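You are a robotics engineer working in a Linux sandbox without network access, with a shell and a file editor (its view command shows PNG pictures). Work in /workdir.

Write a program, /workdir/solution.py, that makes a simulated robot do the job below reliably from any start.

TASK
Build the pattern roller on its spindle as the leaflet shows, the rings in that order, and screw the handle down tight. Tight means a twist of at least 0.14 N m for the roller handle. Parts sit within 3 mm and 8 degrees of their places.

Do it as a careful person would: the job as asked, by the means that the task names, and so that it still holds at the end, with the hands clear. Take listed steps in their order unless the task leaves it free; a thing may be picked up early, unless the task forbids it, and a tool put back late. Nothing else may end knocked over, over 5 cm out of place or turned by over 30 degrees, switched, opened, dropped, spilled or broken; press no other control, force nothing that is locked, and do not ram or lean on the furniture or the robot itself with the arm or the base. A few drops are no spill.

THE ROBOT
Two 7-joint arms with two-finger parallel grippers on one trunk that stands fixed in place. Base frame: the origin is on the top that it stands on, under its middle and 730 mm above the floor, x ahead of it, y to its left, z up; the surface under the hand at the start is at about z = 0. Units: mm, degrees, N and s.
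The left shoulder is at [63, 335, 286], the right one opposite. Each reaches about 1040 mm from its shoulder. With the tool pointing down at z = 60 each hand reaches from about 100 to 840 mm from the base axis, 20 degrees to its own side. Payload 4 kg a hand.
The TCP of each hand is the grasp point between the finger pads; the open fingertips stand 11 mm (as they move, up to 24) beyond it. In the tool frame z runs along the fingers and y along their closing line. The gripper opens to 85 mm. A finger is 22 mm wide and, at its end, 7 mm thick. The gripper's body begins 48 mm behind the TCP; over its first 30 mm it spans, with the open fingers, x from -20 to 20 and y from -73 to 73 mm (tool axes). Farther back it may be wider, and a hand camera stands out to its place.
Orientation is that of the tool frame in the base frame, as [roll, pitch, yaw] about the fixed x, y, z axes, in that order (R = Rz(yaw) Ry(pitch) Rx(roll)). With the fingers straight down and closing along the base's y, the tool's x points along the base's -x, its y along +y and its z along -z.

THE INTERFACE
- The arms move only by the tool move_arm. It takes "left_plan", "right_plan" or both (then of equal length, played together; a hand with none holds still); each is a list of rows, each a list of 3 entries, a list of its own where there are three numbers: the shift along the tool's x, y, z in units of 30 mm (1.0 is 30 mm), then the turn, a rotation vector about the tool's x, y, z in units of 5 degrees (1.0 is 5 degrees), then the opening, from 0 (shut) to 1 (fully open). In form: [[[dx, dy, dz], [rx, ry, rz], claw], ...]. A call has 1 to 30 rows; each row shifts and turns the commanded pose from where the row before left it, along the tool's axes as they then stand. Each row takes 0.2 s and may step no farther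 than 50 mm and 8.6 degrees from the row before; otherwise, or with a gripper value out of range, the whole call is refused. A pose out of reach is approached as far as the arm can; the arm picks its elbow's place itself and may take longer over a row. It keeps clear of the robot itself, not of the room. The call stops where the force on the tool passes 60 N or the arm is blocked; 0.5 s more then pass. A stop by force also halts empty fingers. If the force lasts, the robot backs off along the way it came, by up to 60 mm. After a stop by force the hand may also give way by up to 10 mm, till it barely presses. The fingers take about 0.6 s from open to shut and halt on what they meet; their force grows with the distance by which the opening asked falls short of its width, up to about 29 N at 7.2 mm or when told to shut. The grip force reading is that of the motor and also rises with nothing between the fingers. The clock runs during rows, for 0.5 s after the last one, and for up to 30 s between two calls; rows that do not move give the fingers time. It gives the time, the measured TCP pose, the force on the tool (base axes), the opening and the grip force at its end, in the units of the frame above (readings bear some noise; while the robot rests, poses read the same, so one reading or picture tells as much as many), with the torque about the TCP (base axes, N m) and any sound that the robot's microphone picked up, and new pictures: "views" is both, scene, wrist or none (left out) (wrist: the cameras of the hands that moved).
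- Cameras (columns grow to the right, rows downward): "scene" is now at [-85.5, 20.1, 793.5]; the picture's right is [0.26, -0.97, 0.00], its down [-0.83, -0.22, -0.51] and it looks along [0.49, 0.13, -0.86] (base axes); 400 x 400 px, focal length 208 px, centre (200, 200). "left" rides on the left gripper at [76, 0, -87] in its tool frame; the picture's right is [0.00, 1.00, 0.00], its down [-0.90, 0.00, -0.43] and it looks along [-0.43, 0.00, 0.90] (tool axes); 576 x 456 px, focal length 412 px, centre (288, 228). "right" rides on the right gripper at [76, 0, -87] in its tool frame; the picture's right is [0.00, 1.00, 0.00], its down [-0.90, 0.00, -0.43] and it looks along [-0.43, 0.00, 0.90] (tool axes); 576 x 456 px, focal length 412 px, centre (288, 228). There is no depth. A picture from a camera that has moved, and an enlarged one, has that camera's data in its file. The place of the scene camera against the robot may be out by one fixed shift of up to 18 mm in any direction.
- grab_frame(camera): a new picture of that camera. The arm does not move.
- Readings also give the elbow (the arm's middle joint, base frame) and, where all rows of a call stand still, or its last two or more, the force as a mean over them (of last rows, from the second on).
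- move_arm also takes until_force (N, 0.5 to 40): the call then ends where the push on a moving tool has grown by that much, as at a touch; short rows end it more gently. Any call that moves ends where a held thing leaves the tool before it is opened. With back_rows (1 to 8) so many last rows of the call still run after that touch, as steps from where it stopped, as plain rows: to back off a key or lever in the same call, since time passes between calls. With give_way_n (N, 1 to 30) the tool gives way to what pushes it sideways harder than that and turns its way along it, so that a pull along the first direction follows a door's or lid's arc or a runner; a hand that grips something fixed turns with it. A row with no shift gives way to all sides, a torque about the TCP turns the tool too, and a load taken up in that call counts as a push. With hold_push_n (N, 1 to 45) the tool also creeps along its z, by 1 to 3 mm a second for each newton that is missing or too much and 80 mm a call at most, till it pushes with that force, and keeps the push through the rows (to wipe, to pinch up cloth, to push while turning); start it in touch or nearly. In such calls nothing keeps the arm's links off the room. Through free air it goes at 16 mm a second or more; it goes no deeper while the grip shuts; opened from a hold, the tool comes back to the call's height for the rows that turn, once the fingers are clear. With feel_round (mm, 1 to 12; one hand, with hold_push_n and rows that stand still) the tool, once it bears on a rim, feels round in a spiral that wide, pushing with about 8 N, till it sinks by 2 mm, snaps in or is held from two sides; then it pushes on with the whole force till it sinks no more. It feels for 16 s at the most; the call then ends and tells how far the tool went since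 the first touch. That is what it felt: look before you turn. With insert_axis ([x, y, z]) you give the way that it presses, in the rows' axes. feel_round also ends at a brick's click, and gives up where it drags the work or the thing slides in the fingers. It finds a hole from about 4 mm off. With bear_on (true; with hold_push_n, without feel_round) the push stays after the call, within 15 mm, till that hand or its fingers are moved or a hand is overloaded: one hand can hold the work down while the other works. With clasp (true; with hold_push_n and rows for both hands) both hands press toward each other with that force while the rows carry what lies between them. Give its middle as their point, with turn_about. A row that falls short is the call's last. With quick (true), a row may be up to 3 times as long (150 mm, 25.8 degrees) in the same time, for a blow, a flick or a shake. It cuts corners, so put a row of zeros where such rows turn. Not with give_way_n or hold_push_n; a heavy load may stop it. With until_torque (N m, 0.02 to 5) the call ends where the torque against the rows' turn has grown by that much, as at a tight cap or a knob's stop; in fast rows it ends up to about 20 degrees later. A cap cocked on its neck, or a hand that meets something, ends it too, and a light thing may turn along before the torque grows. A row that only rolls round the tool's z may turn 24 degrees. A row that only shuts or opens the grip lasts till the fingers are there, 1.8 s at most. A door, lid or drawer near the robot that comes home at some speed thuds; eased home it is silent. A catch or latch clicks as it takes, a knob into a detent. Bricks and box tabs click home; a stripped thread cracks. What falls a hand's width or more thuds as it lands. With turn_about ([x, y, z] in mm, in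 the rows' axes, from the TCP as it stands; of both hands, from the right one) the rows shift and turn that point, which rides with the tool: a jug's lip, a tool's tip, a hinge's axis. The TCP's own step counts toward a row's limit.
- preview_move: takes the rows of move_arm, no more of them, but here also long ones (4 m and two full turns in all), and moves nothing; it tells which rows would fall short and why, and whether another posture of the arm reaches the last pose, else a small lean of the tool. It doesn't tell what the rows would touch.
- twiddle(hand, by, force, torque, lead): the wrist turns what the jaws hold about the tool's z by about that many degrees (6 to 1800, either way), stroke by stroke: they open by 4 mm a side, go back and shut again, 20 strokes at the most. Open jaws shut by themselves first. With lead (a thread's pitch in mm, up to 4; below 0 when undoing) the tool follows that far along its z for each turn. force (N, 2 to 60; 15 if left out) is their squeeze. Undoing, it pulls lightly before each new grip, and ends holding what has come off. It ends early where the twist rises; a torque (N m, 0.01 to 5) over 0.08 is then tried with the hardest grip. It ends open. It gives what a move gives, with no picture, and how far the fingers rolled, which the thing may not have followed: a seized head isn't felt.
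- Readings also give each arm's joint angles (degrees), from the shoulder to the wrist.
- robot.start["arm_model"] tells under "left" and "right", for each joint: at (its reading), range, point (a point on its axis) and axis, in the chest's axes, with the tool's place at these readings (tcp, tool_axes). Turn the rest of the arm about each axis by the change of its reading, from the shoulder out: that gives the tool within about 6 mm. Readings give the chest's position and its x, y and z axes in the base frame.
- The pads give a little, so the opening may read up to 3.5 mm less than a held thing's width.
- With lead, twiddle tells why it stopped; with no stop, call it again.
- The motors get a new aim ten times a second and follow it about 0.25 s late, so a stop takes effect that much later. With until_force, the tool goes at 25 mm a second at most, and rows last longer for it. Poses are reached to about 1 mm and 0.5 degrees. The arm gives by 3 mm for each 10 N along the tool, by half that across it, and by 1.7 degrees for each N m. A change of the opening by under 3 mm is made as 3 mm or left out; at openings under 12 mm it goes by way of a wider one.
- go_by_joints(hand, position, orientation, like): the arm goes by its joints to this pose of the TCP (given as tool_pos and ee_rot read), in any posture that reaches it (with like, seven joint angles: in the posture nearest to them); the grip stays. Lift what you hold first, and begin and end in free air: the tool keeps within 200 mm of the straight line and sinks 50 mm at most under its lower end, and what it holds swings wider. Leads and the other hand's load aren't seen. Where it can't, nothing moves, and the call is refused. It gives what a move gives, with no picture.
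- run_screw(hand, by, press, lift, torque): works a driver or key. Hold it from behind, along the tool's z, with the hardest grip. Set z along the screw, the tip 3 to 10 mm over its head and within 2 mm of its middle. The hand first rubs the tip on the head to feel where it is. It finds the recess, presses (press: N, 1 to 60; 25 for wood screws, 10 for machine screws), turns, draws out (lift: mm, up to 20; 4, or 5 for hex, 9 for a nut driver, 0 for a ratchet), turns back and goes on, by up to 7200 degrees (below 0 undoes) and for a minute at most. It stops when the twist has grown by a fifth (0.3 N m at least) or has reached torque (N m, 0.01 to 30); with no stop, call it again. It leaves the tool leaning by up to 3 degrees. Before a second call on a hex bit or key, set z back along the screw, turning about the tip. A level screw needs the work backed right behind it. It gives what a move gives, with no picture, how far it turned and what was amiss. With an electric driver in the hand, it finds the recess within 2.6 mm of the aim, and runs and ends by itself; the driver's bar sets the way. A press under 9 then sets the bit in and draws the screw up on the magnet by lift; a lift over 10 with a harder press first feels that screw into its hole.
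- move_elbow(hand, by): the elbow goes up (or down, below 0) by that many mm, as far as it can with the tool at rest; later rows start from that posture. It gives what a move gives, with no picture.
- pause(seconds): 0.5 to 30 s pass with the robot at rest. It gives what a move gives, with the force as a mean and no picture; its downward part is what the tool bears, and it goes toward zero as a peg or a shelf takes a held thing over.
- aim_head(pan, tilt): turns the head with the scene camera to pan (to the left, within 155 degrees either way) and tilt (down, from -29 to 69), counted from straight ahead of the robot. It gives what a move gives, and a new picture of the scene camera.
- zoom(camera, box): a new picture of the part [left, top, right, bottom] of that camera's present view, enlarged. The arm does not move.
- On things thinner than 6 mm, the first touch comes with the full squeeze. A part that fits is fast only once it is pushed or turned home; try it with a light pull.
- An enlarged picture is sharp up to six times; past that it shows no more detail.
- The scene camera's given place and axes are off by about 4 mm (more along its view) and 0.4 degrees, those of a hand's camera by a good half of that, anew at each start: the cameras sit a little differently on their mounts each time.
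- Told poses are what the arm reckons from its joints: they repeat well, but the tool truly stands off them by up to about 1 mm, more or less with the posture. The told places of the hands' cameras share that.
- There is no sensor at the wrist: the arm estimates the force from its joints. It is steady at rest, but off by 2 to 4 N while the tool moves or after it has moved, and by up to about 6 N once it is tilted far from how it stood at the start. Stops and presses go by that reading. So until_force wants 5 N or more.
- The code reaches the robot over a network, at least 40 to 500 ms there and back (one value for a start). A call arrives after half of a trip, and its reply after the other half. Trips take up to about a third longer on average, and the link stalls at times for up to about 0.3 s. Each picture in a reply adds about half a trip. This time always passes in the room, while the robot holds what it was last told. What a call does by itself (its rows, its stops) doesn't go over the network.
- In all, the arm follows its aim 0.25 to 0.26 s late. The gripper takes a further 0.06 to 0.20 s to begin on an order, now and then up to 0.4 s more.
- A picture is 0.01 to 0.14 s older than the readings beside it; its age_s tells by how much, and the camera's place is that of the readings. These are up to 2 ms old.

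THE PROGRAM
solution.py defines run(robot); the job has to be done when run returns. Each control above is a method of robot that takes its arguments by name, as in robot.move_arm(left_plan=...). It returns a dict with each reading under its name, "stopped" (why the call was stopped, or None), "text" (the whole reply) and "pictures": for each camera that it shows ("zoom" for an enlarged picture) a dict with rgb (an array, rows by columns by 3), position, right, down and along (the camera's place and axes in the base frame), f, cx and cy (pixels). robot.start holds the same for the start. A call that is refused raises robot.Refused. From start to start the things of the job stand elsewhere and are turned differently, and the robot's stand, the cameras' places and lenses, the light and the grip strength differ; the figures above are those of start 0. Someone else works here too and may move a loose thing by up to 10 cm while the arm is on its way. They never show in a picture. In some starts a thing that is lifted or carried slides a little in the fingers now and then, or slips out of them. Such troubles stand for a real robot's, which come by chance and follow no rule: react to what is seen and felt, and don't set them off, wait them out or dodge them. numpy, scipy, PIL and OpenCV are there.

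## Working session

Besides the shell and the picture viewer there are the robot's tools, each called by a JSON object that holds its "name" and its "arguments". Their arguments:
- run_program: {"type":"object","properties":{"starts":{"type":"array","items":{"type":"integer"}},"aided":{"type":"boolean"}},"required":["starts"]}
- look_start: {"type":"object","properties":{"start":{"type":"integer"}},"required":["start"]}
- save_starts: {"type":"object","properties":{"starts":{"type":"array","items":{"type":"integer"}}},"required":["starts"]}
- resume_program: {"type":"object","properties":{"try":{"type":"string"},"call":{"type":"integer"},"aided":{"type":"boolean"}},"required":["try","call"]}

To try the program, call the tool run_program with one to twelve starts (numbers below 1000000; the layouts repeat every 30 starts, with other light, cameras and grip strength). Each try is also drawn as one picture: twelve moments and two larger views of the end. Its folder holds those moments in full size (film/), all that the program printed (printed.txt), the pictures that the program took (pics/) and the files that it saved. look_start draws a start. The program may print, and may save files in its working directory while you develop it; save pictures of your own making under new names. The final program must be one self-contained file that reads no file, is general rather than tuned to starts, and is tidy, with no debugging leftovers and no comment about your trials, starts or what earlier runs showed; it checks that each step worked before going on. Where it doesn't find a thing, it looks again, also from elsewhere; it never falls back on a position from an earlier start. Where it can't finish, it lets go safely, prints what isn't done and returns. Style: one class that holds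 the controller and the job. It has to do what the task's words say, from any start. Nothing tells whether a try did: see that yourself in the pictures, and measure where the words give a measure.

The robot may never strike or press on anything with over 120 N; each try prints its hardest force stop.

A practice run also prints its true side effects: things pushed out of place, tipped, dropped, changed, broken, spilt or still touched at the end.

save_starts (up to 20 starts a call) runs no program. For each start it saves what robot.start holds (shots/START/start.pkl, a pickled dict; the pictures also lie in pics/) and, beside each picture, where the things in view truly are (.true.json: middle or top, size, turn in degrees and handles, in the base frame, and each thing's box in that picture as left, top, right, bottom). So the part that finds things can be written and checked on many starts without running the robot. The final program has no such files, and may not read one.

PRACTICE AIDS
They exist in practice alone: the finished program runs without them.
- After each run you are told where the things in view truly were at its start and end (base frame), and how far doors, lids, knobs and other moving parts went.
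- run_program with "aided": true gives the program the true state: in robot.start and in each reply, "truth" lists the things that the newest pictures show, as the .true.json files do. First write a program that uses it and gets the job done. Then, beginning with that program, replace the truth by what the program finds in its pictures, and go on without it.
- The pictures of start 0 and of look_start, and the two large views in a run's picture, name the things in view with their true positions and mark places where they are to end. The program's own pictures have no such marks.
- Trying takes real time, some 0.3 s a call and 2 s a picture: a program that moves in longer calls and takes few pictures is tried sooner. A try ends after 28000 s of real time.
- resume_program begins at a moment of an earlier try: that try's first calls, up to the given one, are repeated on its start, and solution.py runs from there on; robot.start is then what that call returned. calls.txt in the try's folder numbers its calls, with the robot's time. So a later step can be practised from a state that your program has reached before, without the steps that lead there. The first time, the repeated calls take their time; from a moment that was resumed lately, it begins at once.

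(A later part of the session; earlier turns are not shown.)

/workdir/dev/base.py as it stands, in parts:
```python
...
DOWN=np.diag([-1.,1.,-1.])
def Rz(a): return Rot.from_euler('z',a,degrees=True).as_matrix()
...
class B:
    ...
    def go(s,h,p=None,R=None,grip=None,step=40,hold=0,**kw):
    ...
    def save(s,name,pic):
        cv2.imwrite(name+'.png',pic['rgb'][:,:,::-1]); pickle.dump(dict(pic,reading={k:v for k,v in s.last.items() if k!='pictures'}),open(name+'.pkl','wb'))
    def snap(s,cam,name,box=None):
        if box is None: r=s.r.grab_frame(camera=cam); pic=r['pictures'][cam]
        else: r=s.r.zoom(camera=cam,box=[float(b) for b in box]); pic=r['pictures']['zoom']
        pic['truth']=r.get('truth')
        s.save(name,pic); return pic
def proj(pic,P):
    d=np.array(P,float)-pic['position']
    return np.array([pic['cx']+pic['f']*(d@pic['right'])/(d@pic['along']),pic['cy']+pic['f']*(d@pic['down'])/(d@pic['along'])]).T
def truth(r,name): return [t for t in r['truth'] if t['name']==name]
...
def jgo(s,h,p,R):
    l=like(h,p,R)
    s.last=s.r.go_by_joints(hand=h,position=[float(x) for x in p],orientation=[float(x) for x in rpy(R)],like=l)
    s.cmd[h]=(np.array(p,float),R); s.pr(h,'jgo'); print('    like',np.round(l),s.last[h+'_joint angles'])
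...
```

```bash
cd /workdir; d=$(ls -d runs/*/ | tail -1); echo $d; cut -c1-200 $d/printed.txt
```

```text
runs/013_start4/
       [343.0, 25.0, 247.0] 100.0 0 [213.0, 281.0] [89.0, -2.0]
back 404.4 [343.4, 25.1, 272.8] [-179.7, -0.2, 99.9] F [-0.3, 1.4, -1.0] T [-0.24, -0.17, 0.18] gap 46.8 0.0 j7 172.8 {}
shut 406.2 [343.4, 25.0, 272.9] [-179.7, -0.1, 99.9] F [-0.6, 1.3, -0.9] T [-0.22, -0.18, 0.18] gap 24.0 37.5 j7 172.8 {}
turn 408.0 [342.0, 25.5, 273.0] [179.7, -0.2, 71.9] F [2.1, 1.4, -0.5] T [-0.16, -0.18, 0.04] gap 24.0 37.6 j7 175.2 {'left hand out of reach, approached as far as the arm can': 'row 4 (row 4: joint 6
None
       [343.0, 25.0, 247.0] 72.0 0 [213.0, 281.0] [88.0, -3.0]
back 414.0 [342.7, 24.8, 272.2] [-179.7, -0.5, 161.9] F [1.7, 0.8, -0.4] T [-0.03, 0.14, 0.09] gap 46.8 0.0 j7 103.4 {}
shut 415.4 [342.7, 24.9, 272.0] [-179.7, -0.5, 161.8] F [1.9, 1.0, -0.3] T [-0.03, 0.16, 0.11] gap 24.0 37.9 j7 103.4 {}
turn 418.3 [341.5, 25.4, 271.9] [179.8, -0.2, 71.7] F [1.9, 2.3, -0.6] T [0.1, -0.57, 0.08] gap 24.0 37.9 j7 175.3 {'left hand out of reach, approached as far as the arm can': 'row 10 (row 10: joint 6
None
       [343.0, 25.0, 247.0] -18.0 0 [213.0, 281.0] [89.0, -2.0]
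back 424.3 [342.8, 24.1, 273.0] [-179.5, -0.3, 162.0] F [1.2, -0.1, 0.3] T [0.09, 0.02, 0.08] gap 46.8 0.0 j7 103.5 {}
shut 425.7 [342.7, 24.2, 273.0] [-179.5, -0.3, 161.9] F [1.5, 0.2, 0.3] T [0.07, 0.03, 0.08] gap 24.0 37.8 j7 103.6 {}
turn 426.9 [342.6, 25.2, 273.0] [-179.5, -0.3, 150.2] F [-0.2, 0.1, -0.5] T [0.01, -0.17, 0.09] gap 24.0 37.6 j7 113.1 {'stopped in row 3 (left hand)': 'the torque grew by the amount asked; the comman
stopped in row 3 (left hand): the torque grew by the amount asked; the commanded pose is now the measured one
       [343.0, 25.0, 247.0] -30.0 0 [213.0, 281.0] [89.0, -1.0]
step 428.8 [342.7, 25.2, 273.0] [-179.5, -0.3, 147.1] F [0.4, -0.4, -1.3] T [0.04, -0.11, 0.03] gap 24.0 37.7 j7 115.8 {}
       [343.0, 25.0, 247.0] -33.0 0 [213.0, 281.0] [89.0, -1.0]
step 430.6 [342.7, 25.2, 273.0] [-179.5, -0.3, 144.4] F [-0.6, -0.3, -0.9] T [0.12, -0.25, 0.04] gap 24.0 38.2 j7 118.2 {}
step 432.0 [342.7, 25.3, 273.0] [-179.5, -0.3, 141.1] F [0.2, 0.6, -0.8] T [-0.11, -0.04, 0.03] gap 24.0 37.8 j7 121.0 {}
step 433.4 [342.7, 25.3, 273.0] [-179.5, -0.3, 138.3] F [1.5, -0.6, -2.2] T [0.02, 0.03, 0.04] gap 24.0 37.8 j7 123.4 {}
step 434.8 [342.7, 25.3, 273.0] [-179.5, -0.3, 135.2] F [0.6, 0.1, -1.9] T [-0.06, -0.16, 0.16] gap 24.0 37.9 j7 126.2 {}
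       [343.0, 25.0, 246.0] -45.0 0 [212.0, 281.0] [89.0, -1.0]
step 436.6 [342.7, 25.3, 273.0] [-179.6, -0.3, 132.3] F [-0.1, 0.4, -0.5] T [-0.06, -0.18, 0.13] gap 24.0 37.3 j7 128.6 {}
step 438.0 [342.7, 25.3, 273.0] [-179.6, -0.3, 129.2] F [-0.5, 0.4, -0.2] T [-0.19, -0.29, 0.02] gap 24.0 37.8 j7 131.4 {}
step 439.4 [342.8, 25.1, 273.0] [-179.6, -0.3, 126.1] F [0.3, 0.0, -0.5] T [0.11, -0.13, 0.07] gap 24.0 38.0 j7 134.0 {}
step 440.8 [342.9, 25.1, 272.9] [-179.6, -0.3, 123.1] F [0.3, 1.1, -0.3] T [0.23, -0.11, 0.05] gap 24.0 37.8 j7 136.2 {}
       [343.0, 25.0, 246.0] -57.0 0 [212.0, 280.0] [89.0, -2.0]
step 442.6 [342.7, 25.5, 272.9] [-179.6, -0.2, 120.3] F [0.0, 2.5, 1.0] T [0.04, -0.22, -0.06] gap 24.0 37.6 j7 138.6 {}
step 444.0 [342.7, 25.4, 272.9] [-179.6, -0.2, 117.1] F [1.5, 2.1, -0.3] T [0.1, 0.04, 0.0] gap 24.0 38.1 j7 141.4 {}
step 445.4 [342.7, 25.4, 272.9] [-179.6, -0.2, 114.2] F [-0.5, 1.0, -0.7] T [0.2, -0.16, 0.06] gap 24.0 38.2 j7 144.0 {}
step 446.8 [342.7, 25.1, 272.9] [-179.6, -0.2, 111.2] F [-0.4, 2.1, -0.1] T [0.21, -0.13, 0.1] gap 24.0 37.5 j7 146.7 {}
       [343.0, 25.0, 246.0] -69.0 0 [212.0, 280.0] [89.0, -2.0]
step 448.6 [342.7, 25.7, 272.9] [-179.6, -0.1, 108.1] F [-2.3, 1.5, -1.2] T [0.14, -0.39, 0.09] gap 24.0 38.0 j7 149.4 {}
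step 450.0 [342.8, 25.1, 272.9] [-179.7, -0.2, 105.4] F [-1.2, 3.4, -0.8] T [0.04, -0.2, 0.0] gap 24.0 37.8 j7 151.8 {}
step 451.4 [342.7, 25.6, 272.9] [-179.7, -0.1, 102.3] F [-1.5, 0.1, -0.2] T [0.34, -0.34, 0.03] gap 24.0 37.7 j7 154.5 {}
step 452.8 [342.7, 25.5, 272.9] [-179.7, -0.1, 99.4] F [-1.6, 1.4, 0.1] T [0.16, -0.35, 0.03] gap 24.0 37.7 j7 157.0 {}
       [343.0, 25.0, 246.0] -81.0 0 [212.0, 280.0] [89.0, -2.0]
step 454.6 [342.7, 25.3, 272.9] [-179.7, -0.1, 96.4] F [-0.6, 1.7, -0.5] T [0.11, -0.18, 0.0] gap 24.0 37.8 j7 159.3 {}
step 456.0 [342.8, 25.1, 272.8] [-179.7, -0.1, 93.3] F [0.1, 0.9, -0.9] T [0.38, -0.14, 0.02] gap 24.0 37.9 j7 162.1 {}
step 457.4 [342.7, 25.4, 272.8] [-179.8, 0.0, 90.4] F [-0.6, 0.4, -1.2] T [0.22, -0.18, -0.05] gap 24.0 37.7 j7 164.6 {}
step 458.7 [342.8, 25.4, 272.8] [-179.8, 0.0, 87.3] F [-0.2, 1.2, -2.0] T [0.2, -0.31, -0.04] gap 24.0 37.8 j7 167.4 {}
       [343.0, 25.0, 246.0] -93.0 0 [212.0, 280.0] [89.0, -2.0]
step 460.6 [342.9, 25.3, 272.8] [-179.8, 0.0, 84.2] F [0.5, 2.7, -0.6] T [0.06, -0.18, 0.08] gap 24.0 37.8 j7 170.2 {}
step 462.0 [342.7, 25.3, 272.8] [-179.8, 0.0, 81.2] F [1.3, 2.7, -0.9] T [0.07, -0.19, 0.01] gap 24.0 37.9 j7 172.9 {}
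step 463.3 [343.0, 25.7, 272.8] [-179.7, 0.1, 78.4] F [0.9, 1.9, -0.7] T [0.1, -0.22, 0.06] gap 24.0 37.2 j7 175.5 {}
step 464.7 [342.8, 25.4, 272.8] [-179.8, 0.0, 75.2] F [1.3, 2.2, -0.8] T [0.07, -0.25, 0.04] gap 24.0 37.9 j7 175.3 {}
       [343.0, 25.0, 246.0] -105.0 0 [212.0, 280.0] [88.0, -2.0]
step 466.6 [342.9, 24.8, 272.8] [-179.7, 0.0, 72.2] F [1.5, 3.5, 0.4] T [0.16, -0.25, 0.04] gap 24.0 37.2 j7 175.4 {}
step 467.9 [342.4, 25.1, 272.8] [-179.8, 0.1, 72.2] F [2.5, 2.2, 0.3] T [0.18, -0.34, 0.03] gap 24.0 38.4 j7 175.2 {}
step 469.3 [341.9, 25.4, 272.7] [179.9, 0.0, 71.7] F [1.3, 2.6, 0.4] T [0.01, -0.2, 0.07] gap 24.0 37.6 j7 175.4 {}
step 470.7 [341.2, 25.4, 272.6] [179.8, 0.0, 71.8] F [2.2, 2.5, 2.2] T [-0.04, -0.25, 0.06] gap 24.0 37.8 j7 175.2 {}
       [341.0, 25.0, 246.0] -108.0 0 [212.0, 280.0] [89.0, -1.0]
step 472.6 [340.7, 25.6, 272.7] [179.6, 0.1, 71.3] F [2.1, 1.6, 2.8] T [0.09, -0.44, 0.04] gap 24.0 37.8 j7 175.4 {}
step 473.9 [339.4, 26.0, 272.8] [179.3, 0.0, 71.3] F [2.7, 0.7, 2.7] T [0.23, -0.55, 0.06] gap 24.0 37.8 j7 175.1 {}
step 475.3 [339.3, 26.3, 272.8] [179.4, 0.2, 70.9] F [2.4, 0.5, 2.3] T [0.3, -0.65, 0.04] gap 24.0 37.8 j7 175.5 {}
step 476.7 [338.4, 26.1, 272.8] [179.1, 0.2, 70.5] F [4.0, 0.4, 3.6] T [0.34, -0.48, -0.01] gap 24.0 37.8 j7 175.6 {}
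       [339.0, 26.0, 246.0] -109.0 1 [212.0, 281.0] [90.0, 0.0]
step 478.5 [338.1, 26.4, 272.8] [179.1, 0.2, 70.6] F [5.5, -0.2, 3.2] T [0.29, -0.47, -0.03] gap 24.0 37.8 j7 175.1 {}
step 479.9 [338.1, 26.4, 272.8] [179.1, 0.3, 70.5] F [5.5, -0.1, 3.2] T [0.29, -0.47, -0.03] gap 24.0 38.0 j7 175.1 {}
step 481.3 [337.8, 26.4, 272.7] [178.9, 0.2, 70.1] F [7.8, 0.2, 5.7] T [0.24, -0.65, 0.01] gap 24.0 37.9 j7 175.4 {}
step 482.7 [337.7, 26.5, 272.7] [178.9, 0.2, 70.1] F [8.0, -0.5, 5.4] T [0.22, -0.64, 0.0] gap 24.0 38.3 j7 175.4 {}
       [338.0, 26.0, 246.0] -110.0 1 [212.0, 281.0] [90.0, 0.0]
step 484.5 [337.1, 26.9, 272.8] [178.7, 0.4, 69.8] F [10.4, -1.7, 4.9] T [0.24, -0.72, -0.02] gap 24.0 38.1 j7 175.4 {}
step 485.9 [337.1, 27.0, 272.9] [178.7, 0.4, 69.8] F [10.2, -1.3, 5.1] T [0.24, -0.71, -0.02] gap 24.0 37.9 j7 175.4 {}
step 487.3 [335.5, 26.9, 272.8] [178.8, 0.4, 69.2] F [9.5, 0.4, 6.4] T [-0.04, -0.56, -0.02] gap 24.0 38.3 j7 175.7 {}
       [336.0, 26.0, 246.0] -111.0 1 [212.0, 281.0] [90.0, 0.0]
```

```bash
cd /workdir
cat > dev/e7.py <<'EOF'
def run(robot):
    b=B(robot); g='left'
    sp=np.array([343,25,0.])
    def tr(n):
        p=b.snap(g,n); t=truth(p,'roller handle')[0]; return t['yaw'],t['foot_top_z'],[(q['yaw']) for q in truth(p,'blue guide ring')]
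    b.go(g,grip=.6,hold=1)
    b.go(g,sp+[0,0,350])
    first=True
    for k in range(3):
        y=tr('a'); psi=(y[0]-200)%90+200
        if first: b.jgo(g,sp+[0,0,350],Rz(psi)@DOWN); first=False
        else:
            b.go(g,grip=.6,hold=1)
            now=psi0-turned
            b.go(g,None,Rz((now+psi)/2)@DOWN)
        b.go(g,sp+[0,0,273],Rz(psi)@DOWN,hold=1); psi0=psi
        b.go(g,grip=0); t0=b.last['left_wrist_torque'][2]
        turned=270 if k<2 else 50
        b.last=robot.move_arm(left_plan=[[[0,0,1.25*turned/360/30/27],[0,0,turned/27/5],0]]*27); b.cmd[g]=(b.cmd[g][0]-[0,0,1.25*turned/360],Rz(psi-turned)@DOWN)
        print(psi,t0,b.last['left_wrist_torque'][2],b.last['left_joint angles'][6],tr('a'))
    for k in range(45):
        b.last=robot.move_arm(left_plan=[[[0,0,0],[0,0,.6],0]]+[[[0,0,0],[0,0,0],0]]*2)
        l=b.last
        print(l['left_ee_rot'][2],l['left_wrist_torque'][2],l['left_finger_gap'],l['left_force'],l.get('heard',''),tr('b') if k%3==0 else '')
        if 'heard' in b.last or abs(b.last['left_wrist_torque'][2])>1.3: break
    print(tr('c'))
    for k in range(12):
        l=b.last=robot.move_arm(left_plan=[[[0,0,0],[0,0,-.4],0]]+[[[0,0,0],[0,0,0],0]]*2)
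        print(l['left_ee_rot'][2],l['left_wrist_torque'][2],l['left_finger_gap'],l.get('heard',''),tr('b') if k%3==0 else '')
EOF
cat dev/base.py dev/e7.py > solution.py
```

```text
(no output)
```

{"name": "resume_program", "arguments": {"try": "runs/012_start4", "call": 192, "aided": true}}

```text
start 4: the program ran to its end; ended at 561 s after 99 calls; force stops 0; side effects: pin handle is still touched; picture: runs/014_start4/film.png
truly, at the start (base frame, mm): blue guide ring middle [303.0, -163.0, 17.0], turned 93.0 degrees; leaf pattern ring middle [314.0, 197.0, 20.0], turned -84.0 degrees; daisy pattern ring middle [227.0, -24.0, 20.0], turned 61.0 degrees; wave pattern ring middle [423.0, 56.0, 20.0], turned 158.0 degrees; leaf pattern ring middle [339.0, -87.0, 20.0], turned 20.0 degrees; daisy pattern ring middle [343.0, 122.0, 20.0], turned -90.0 degrees; wave pattern ring middle [283.0, 89.0, 20.0], turned -94.0 degrees; blue guide ring middle [393.0, 316.0, 5.0], turned 34.0 degrees; brass collar middle [433.0, 122.0, 17.0], turned -90.0 degrees; roller handle middle [466.0, -41.0, 24.0], turned 135.0 degrees; roller spindle middle [343.0, 25.0, 121.0], turned -90.0 degrees; green guide ring middle [433.0, -155.0, 17.0], turned -90.0 degrees; pattern roller ware board middle [343.0, 25.0, 34.0], turned -90.0 degrees; green guide ring middle [433.0, 205.0, 17.0], turned -90.0 degrees
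truly, at the end (base frame, mm): blue guide ring middle [343.0, 25.0, 96.0], turned 84.0 degrees; leaf pattern ring middle [343.0, 25.0, 108.0], turned -96.0 degrees; daisy pattern ring middle [343.0, 25.0, 123.0], turned 86.0 degrees; wave pattern ring middle [343.0, 25.0, 138.0], turned 175.0 degrees; leaf pattern ring middle [343.0, 25.0, 153.0], turned -6.0 degrees; daisy pattern ring middle [343.0, 25.0, 168.0], turned -97.0 degrees; blue guide ring middle [343.0, 25.0, 196.0], turned -10.0 degrees; brass collar middle [342.0, 25.0, 206.0], turned -106.0 degrees; roller handle middle [343.0, 25.0, 245.0], turned 119.0 degrees; pattern roller ware board middle [343.0, 25.0, 34.0], turned -97.0 degrees; green guide ring middle [411.0, -164.0, 17.0], turned -97.0 degrees; green guide ring middle [455.0, 193.0, 17.0], turned -97.0 degrees
1.0, 279.0], [87.0, -3.0])
44.1 -0.02 24.0 [0.4, 2.0, -1.4]  
41.1 0.02 24.0 [0.7, 1.1, -0.9]  
38.0 0.14 24.0 [2.2, 1.6, 0.7]  (-142.0, [211.0, 279.0], [87.0, -3.0])
35.1 0.08 24.0 [1.9, -0.2, 0.5]  
31.9 0.04 24.0 [2.7, 0.3, -1.3]  
29.2 0.16 24.0 [2.9, 0.0, -1.8]  (-151.0, [211.0, 279.0], [87.0, -3.0])
26.0 0.14 24.0 [0.1, -0.1, -1.3]  
22.9 0.07 24.0 [0.4, -0.1, -1.4]  
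19.9 0.06 24.0 [1.5, -0.2, -2.1]  (-160.0, [211.0, 279.0], [87.0, -4.0])
17.1 0.03 24.0 [1.9, -1.0, -2.4]  
14.0 0.08 24.0 [2.8, -1.1, -1.9]  
11.0 0.18 24.0 [2.5, 1.2, -0.4]  (-169.0, [211.0, 279.0], [87.0, -4.0])
8.1 0.22 24.0 [0.8, 1.6, 0.2]  
5.0 0.12 24.0 [0.5, 1.6, -0.3]  
2.0 0.04 24.0 [0.2, 1.6, -1.1]  (-178.0, [211.0, 279.0], [87.0, -4.0])
-0.7 0.03 24.0 [1.1, 2.0, -1.2]  
-3.8 0.06 24.0 [1.4, -0.1, -1.9]  
-6.6 0.22 24.0 [2.8, 1.2, -1.1]  (173.0, [211.0, 279.0], [87.0, -5.0])
-9.6 0.22 24.0 [1.3, 0.6, -1.7]  
-12.6 0.27 24.0 [1.7, -0.7, -1.6]  
-15.6 0.35 24.0 [2.0, -0.4, -1.0]  (164.0, [211.0, 279.0], [87.0, -5.0])
-18.5 0.3 24.0 [0.8, -0.1, -1.6]  
-21.5 0.35 24.0 [0.0, 0.9, -0.6]  
-24.3 0.35 24.0 [0.1, 1.1, -0.5]  (156.0, [211.0, 279.0], [87.0, -6.0])
-27.3 0.5 24.0 [-0.1, 1.2, -2.1]  
-29.9 0.52 24.0 [-1.3, 0.9, -1.0]  
-33.1 0.65 24.0 [-0.4, 0.8, -0.5]  (147.0, [211.0, 279.0], [86.0, -7.0])
-35.9 0.69 24.0 [-0.5, 1.5, 0.3]  
-38.9 0.65 24.0 [-0.6, 1.3, -0.7]  
-41.5 0.8 24.4 [-1.4, 1.0, -0.2]  (139.0, [211.0, 279.0], [86.0, -8.0])
-44.4 0.88 24.4 [-1.4, 2.3, -0.7]  
-47.3 0.94 24.4 [-0.1, 0.4, -0.9]  
-50.2 0.92 24.4 [-1.8, 0.7, -1.4]  (131.0, [211.0, 279.0], [86.0, -9.0])
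-53.2 1.02 24.4 [-1.1, 0.0, -2.3]  
-56.4 0.83 24.4 [-0.4, 2.3, -1.0]  
-59.5 0.74 24.8 [-3.1, 0.9, -0.9]  (123.0, [211.0, 279.0], [83.0, -12.0])
-62.5 0.77 24.8 [0.7, 0.5, 0.1]  
-64.9 1.14 25.6 [-0.3, -0.4, 0.0]  
-68.5 0.96 26.0 [-0.9, -1.6, 0.2]  (116.0, [211.0, 279.0], [79.0, -17.0])
-71.1 1.17 26.4 [-1.7, -0.5, 1.5]  
-74.3 1.08 27.6 [-1.5, -0.4, 0.6]  
-77.1 0.92 28.0 [-1.9, -0.8, -0.4]  (114.0, [211.0, 279.0], [79.0, -17.0])
-80.2 0.94 28.8 [-0.4, -1.0, 0.0]  
-83.3 0.93 29.6 [0.2, 0.5, -0.9]  
(113.0, [211.0, 279.0], [79.0, -17.0])
-82.9 0.08 29.6  (113.0, [211.0, 279.0], [79.0, -17.0])
-80.7 0.22 28.8  
-78.8 0.33 28.4  
-76.6 0.34 27.6  (113.0, [211.0, 279.0], [79.0, -16.0])
-74.5 0.34 26.8  
-72.2 0.53 26.0  
-70.3 0.6 25.2  (113.0, [211.0, 279.0], [79.0, -16.0])
-68.6 0.43 24.4  
-67.0 0.07 24.0  
-65.3 0.1 24.0  (115.0, [211.0, 279.0], [81.0, -13.0])
-63.1 -0.02 24.0  
-61.3 -0.23 24.0
```

```bash
cd /workdir
cat > dev/cols.py <<'EOF'
import pickle,json,numpy as np,cv2
exec(open('dev/base.py').read())
rows={}
for s in range(30):
    d=pickle.load(open(f'shots/{s}/start.pkl','rb'))
    for c in ('left','right'):
        pic=d['pictures'][c]; T=json.load(open(f'shots/{s}/pics/000_{c}.true.json'))['things']; im=pic['rgb'].astype(float)
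        def samp(P):
            u=proj(pic,P); ok=(u[:,0]>2)&(u[:,0]<574)&(u[:,1]>2)&(u[:,1]<280)
            if ok.sum()<len(P)*.3 or ok.sum()<6: return None
            return np.median(im[u[ok,1].astype(int),u[ok,0].astype(int)],0)
        Ts=json.load(open(f'shots/{s}/pics/000_scene.true.json'))['things']
        b=[t for t in Ts if 'board' in t['name']][0]['centre']
        g=np.array([[b[0]+x,b[1]+y,12] for x in range(-130,131,10) for y in range(-210,211,10)])
        u=proj(pic,g); ok=(u[:,0]>2)&(u[:,0]<574)&(u[:,1]>2)&(u[:,1]<280)
        if ok.sum()<100: continue
        board=np.median(im[u[ok,1].astype(int),u[ok,0].astype(int)],0)
        rows.setdefault('BOARD',[]).append(np.r_[board,board])
        tb=samp(np.array([[b[0]+x,b[1]+y,0] for x in range(-130,200,10) for y in (-300,-280,300,280)]))
        if tb is not None: rows.setdefault('table',[]).append(np.r_[tb,board])
        for t in T:
            if t['name'].split()[-1] in('ring','collar') and t['tilt']==0:
                r=t['size'][0]*.36; P=np.array([[t['centre'][0]+r*np.cos(a),t['centre'][1]+r*np.sin(a),t['foot_top_z'][1]] for a in np.arange(24)*np.pi/12])
            elif 'handle' in t['name']: P=np.array([[t['centre'][0]+x,t['centre'][1]+y,t['foot_top_z'][1]] for x in(-5,0,5) for y in (-5,0,5)])
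            else: continue
            v=samp(P)
            if v is not None: rows.setdefault(t['name'],[]).append(np.r_[v,board])
for k,v in rows.items():
    v=np.array(v); L=np.log(v[:,:3]+8)-(np.log(v[:,3:]+8) if k!='BOARD' else 0)
    f=np.c_[L[:,0]-L[:,1],L[:,2]-L[:,1],L.mean(1)]
    print(f'{k:20s}',len(v),'rgb',np.median(v[:,:3],0),'r-g,b-g,lum', ' | '.join(' '.join('%5.2f'%x for x in np.percentile(f[:,j],[2,10,50,90,98])) for j in range(3)))
EOF
python dev/cols.py; python - <<'EOF'
import pickle,numpy as np
from PIL import Image
ims=[pickle.load(open(f'/workdir/shots/{s}/start.pkl','rb'))['pictures']['left']['rgb'][:300] for s in range(6,30)]
a=np.vstack([np.hstack(ims[r*4:r*4+4]) for r in range(6)])
Image.fromarray(a).resize((1536,1200)).save('/workdir/pics/m.png')
EOF
```

```text
BOARD                60 rgb [154.5  132.75  97.5 ] r-g,b-g,lum  0.07  0.10  0.15  0.19  0.20 | -0.37 -0.35 -0.30 -0.26 -0.25 |  4.62  4.74  4.90  5.04  5.11
table                43 rgb [121. 117. 111.] r-g,b-g,lum -0.15 -0.13 -0.12 -0.10 -0.10 |  0.22  0.23  0.24  0.27  0.34 | -0.24 -0.21 -0.07  0.02  0.06
daisy pattern ring   50 rgb [221.   204.25 178.25] r-g,b-g,lum -0.14 -0.10 -0.06 -0.05  0.01 |  0.11  0.14  0.15  0.18  0.23 |  0.24  0.33  0.41  0.52  0.56
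wave pattern ring    45 rgb [143.5  92.  148. ] r-g,b-g,lum  0.21  0.23  0.26  0.29  0.31 |  0.64  0.71  0.73  0.76  0.80 | -0.12 -0.05  0.01  0.12  0.16
leaf pattern ring    44 rgb [186.75 103.    64.  ] r-g,b-g,lum  0.37  0.39  0.40  0.43  0.45 | -0.18 -0.16 -0.13 -0.09 -0.08 | -0.29 -0.26 -0.14 -0.03 -0.01
blue guide ring      33 rgb [ 53. 101. 140.] r-g,b-g,lum -0.90 -0.85 -0.75 -0.54 -0.51 |  0.53  0.54  0.59  0.64  0.66 | -0.48 -0.42 -0.30 -0.01  0.07
brass collar         31 rgb [161. 119.  24.] r-g,b-g,lum -0.11  0.09  0.13  0.16  0.16 | -1.35 -1.28 -1.10 -0.77 -0.12 | -0.87 -0.80 -0.45  0.10  0.48
roller handle        39 rgb [112.  83.  59.] r-g,b-g,lum  0.08  0.10  0.17  0.23  0.26 | -0.16 -0.13 -0.01  0.08  0.12 | -0.71 -0.64 -0.42 -0.23 -0.15
green guide ring     83 rgb [ 88. 143.  73.] r-g,b-g,lum -0.71 -0.67 -0.61 -0.53 -0.51 | -0.45 -0.42 -0.33 -0.24 -0.22 | -0.46 -0.41 -0.26 -0.09 -0.04
```

View /workdir/pics/m.png

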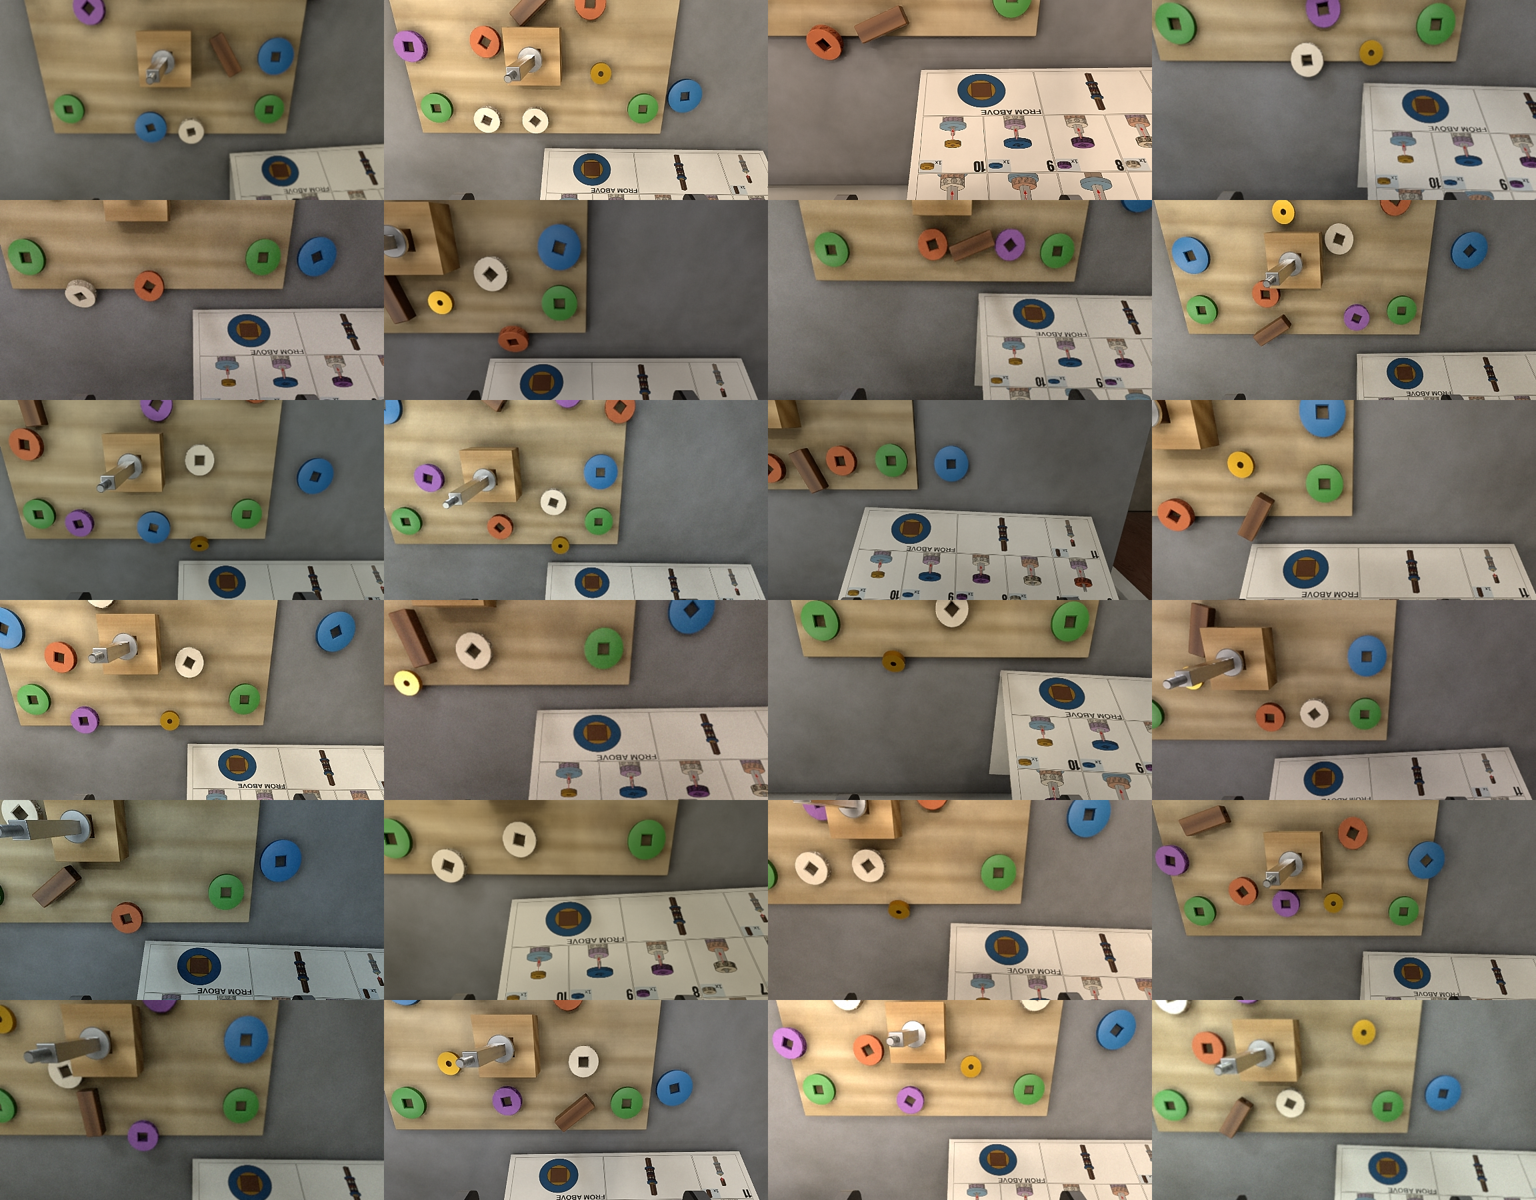

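```bash
cd /workdir && ls && cat dev/base.py && ls dev runs
```

```text
dev
pics
runs
shots
solution.py
start0
import numpy as np, cv2, pickle
from scipy.spatial.transform import Rotation as Rot
def rotm(rpy): return Rot.from_euler('xyz', rpy, degrees=True).as_matrix()
def rpy(R): return Rot.from_matrix(R).as_euler('xyz', degrees=True)
DOWN=np.diag([-1.,1.,-1.])
def Rz(a): return Rot.from_euler('z',a,degrees=True).as_matrix()
def Ry(a): return Rot.from_euler('y',a,degrees=True).as_matrix()
def Rx(a): return Rot.from_euler('x',a,degrees=True).as_matrix()
def tips(g): return 11+np.sqrt(57.15**2-(g/2-6)**2)-43.97
def yawof(R): return np.degrees(np.arctan2(-R[0,1],R[1,1]))
class B:
    def __init__(s,robot):
        s.r=robot; s.last=robot.start; s.n=0
        s.grip={h:min(1,s.last[h+'_finger_gap']/85) for h in('left','right')}
        s.cmd={h:s.pose(h) for h in('left','right')}
    def pose(s,h): return np.array(s.last[h+'_tool_pos']),rotm(s.last[h+'_ee_rot'])
    def go(s,h,p=None,R=None,grip=None,step=40,hold=0,**kw):
        p0,R0=s.cmd[h]; p=p0 if p is None else np.array(p,float)
        if R is None: R=R0
        if grip is not None: s.grip[h]=grip
        rv=Rot.from_matrix(R0.T@R).as_rotvec(degrees=True)
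        n=int(max(1,np.ceil(np.linalg.norm(p-p0)/step),np.ceil(np.linalg.norm(rv)/8)))
        rows=[];Rc=R0
        for i in range(n):
            rows.append([list(Rc.T@(p-p0)/n/30),list(rv/n/5),s.grip[h]])
            Rc=Rc@Rot.from_rotvec(rv/n,degrees=True).as_matrix()
        rows+=[[[0,0,0],[0,0,0],s.grip[h]]]*hold
        s.cmd[h]=(p,R)
        for i in range(0,len(rows),30):
            s.last=s.r.move_arm(**{h+'_plan':rows[i:i+30]},**kw)
            if s.last['stopped']: print('STOP',s.last['stopped']); s.cmd[h]=s.pose(h); break
        return s.last
    def pr(s,h,t):
        l=s.last; std={'stopped','text','time_s','chest position','chest axes','head pan, tilt','pictures','truth'}
        ex={k:v for k,v in l.items() if k not in std and not any(k==a+'_'+b for a in('left','right') for b in ('tool_pos','ee_rot','force','mean force','wrist_torque','finger_gap','gripper_force','joint angles','elbow')) and 'joints allow' not in k}
        print(t,l['time_s'],l[h+'_tool_pos'],l[h+'_ee_rot'],'F',l[h+'_force'],'T',l[h+'_wrist_torque'],'gap',l[h+'_finger_gap'],l[h+'_gripper_force'],'j7',l[h+'_joint angles'][6],ex)
    def save(s,name,pic):
        cv2.imwrite(name+'.png',pic['rgb'][:,:,::-1]); pickle.dump(dict(pic,reading={k:v for k,v in s.last.items() if k!='pictures'}),open(name+'.pkl','wb'))
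    def snap(s,cam,name,box=None):
        if box is None: r=s.r.grab_frame(camera=cam); pic=r['pictures'][cam]
        else: r=s.r.zoom(camera=cam,box=[float(b) for b in box]); pic=r['pictures']['zoom']
        pic['truth']=r.get('truth')
        s.save(name,pic); return pic
def proj(pic,P):
    d=np.array(P,float)-pic['position']
    return np.array([pic['cx']+pic['f']*(d@pic['right'])/(d@pic['along']),pic['cy']+pic['f']*(d@pic['down'])/(d@pic['along'])]).T
def truth(r,name): return [t for t in r['truth'] if t['name']==name]
def like(h,p,R):
    sg=1 if h=='right' else -1
    w=np.array(p)-R[:,2]*309.5-np.array([60,-330*sg,285.8])
    az=np.arctan2(w[1],w[0]); r=np.hypot(w[0],w[1]); d=min(np.linalg.norm(w),730); L1,L2=420.8,314.4
    j4=np.pi-np.arccos((L1**2+L2**2-d*d)/(2*L1*L2))
    j2=np.arctan2(r,w[2])-np.arccos((L1**2+d*d-L2**2)/(2*L1*d))
    F=Rz(np.degrees(az))@Ry(np.degrees(j2+j4))
    a,b,c=Rot.from_matrix(F.T@R).as_euler('ZYZ',degrees=True)
    j7=(-sg*c+180+180)%360-180
    return [float(x) for x in (sg*np.degrees(az),np.degrees(j2),0,np.degrees(j4),-sg*a,b,j7)]
def jgo(s,h,p,R):
    l=like(h,p,R)
    s.last=s.r.go_by_joints(hand=h,position=[float(x) for x in p],orientation=[float(x) for x in rpy(R)],like=l)
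    s.cmd[h]=(np.array(p,float),R); s.pr(h,'jgo'); print('    like',np.round(l),s.last[h+'_joint angles'])
B.jgo=jgo
dev:
base.py
cols.py
e1.py
e2.py
e3.py
e4.py
e5.py
e6.py
e7.py

runs:
002_start1
004_start0
005_start1
005_start4
006_start0
007_start4
008_start4
009_start4
010_start4
011_start4
012_start4
013_start4
014_start4
```

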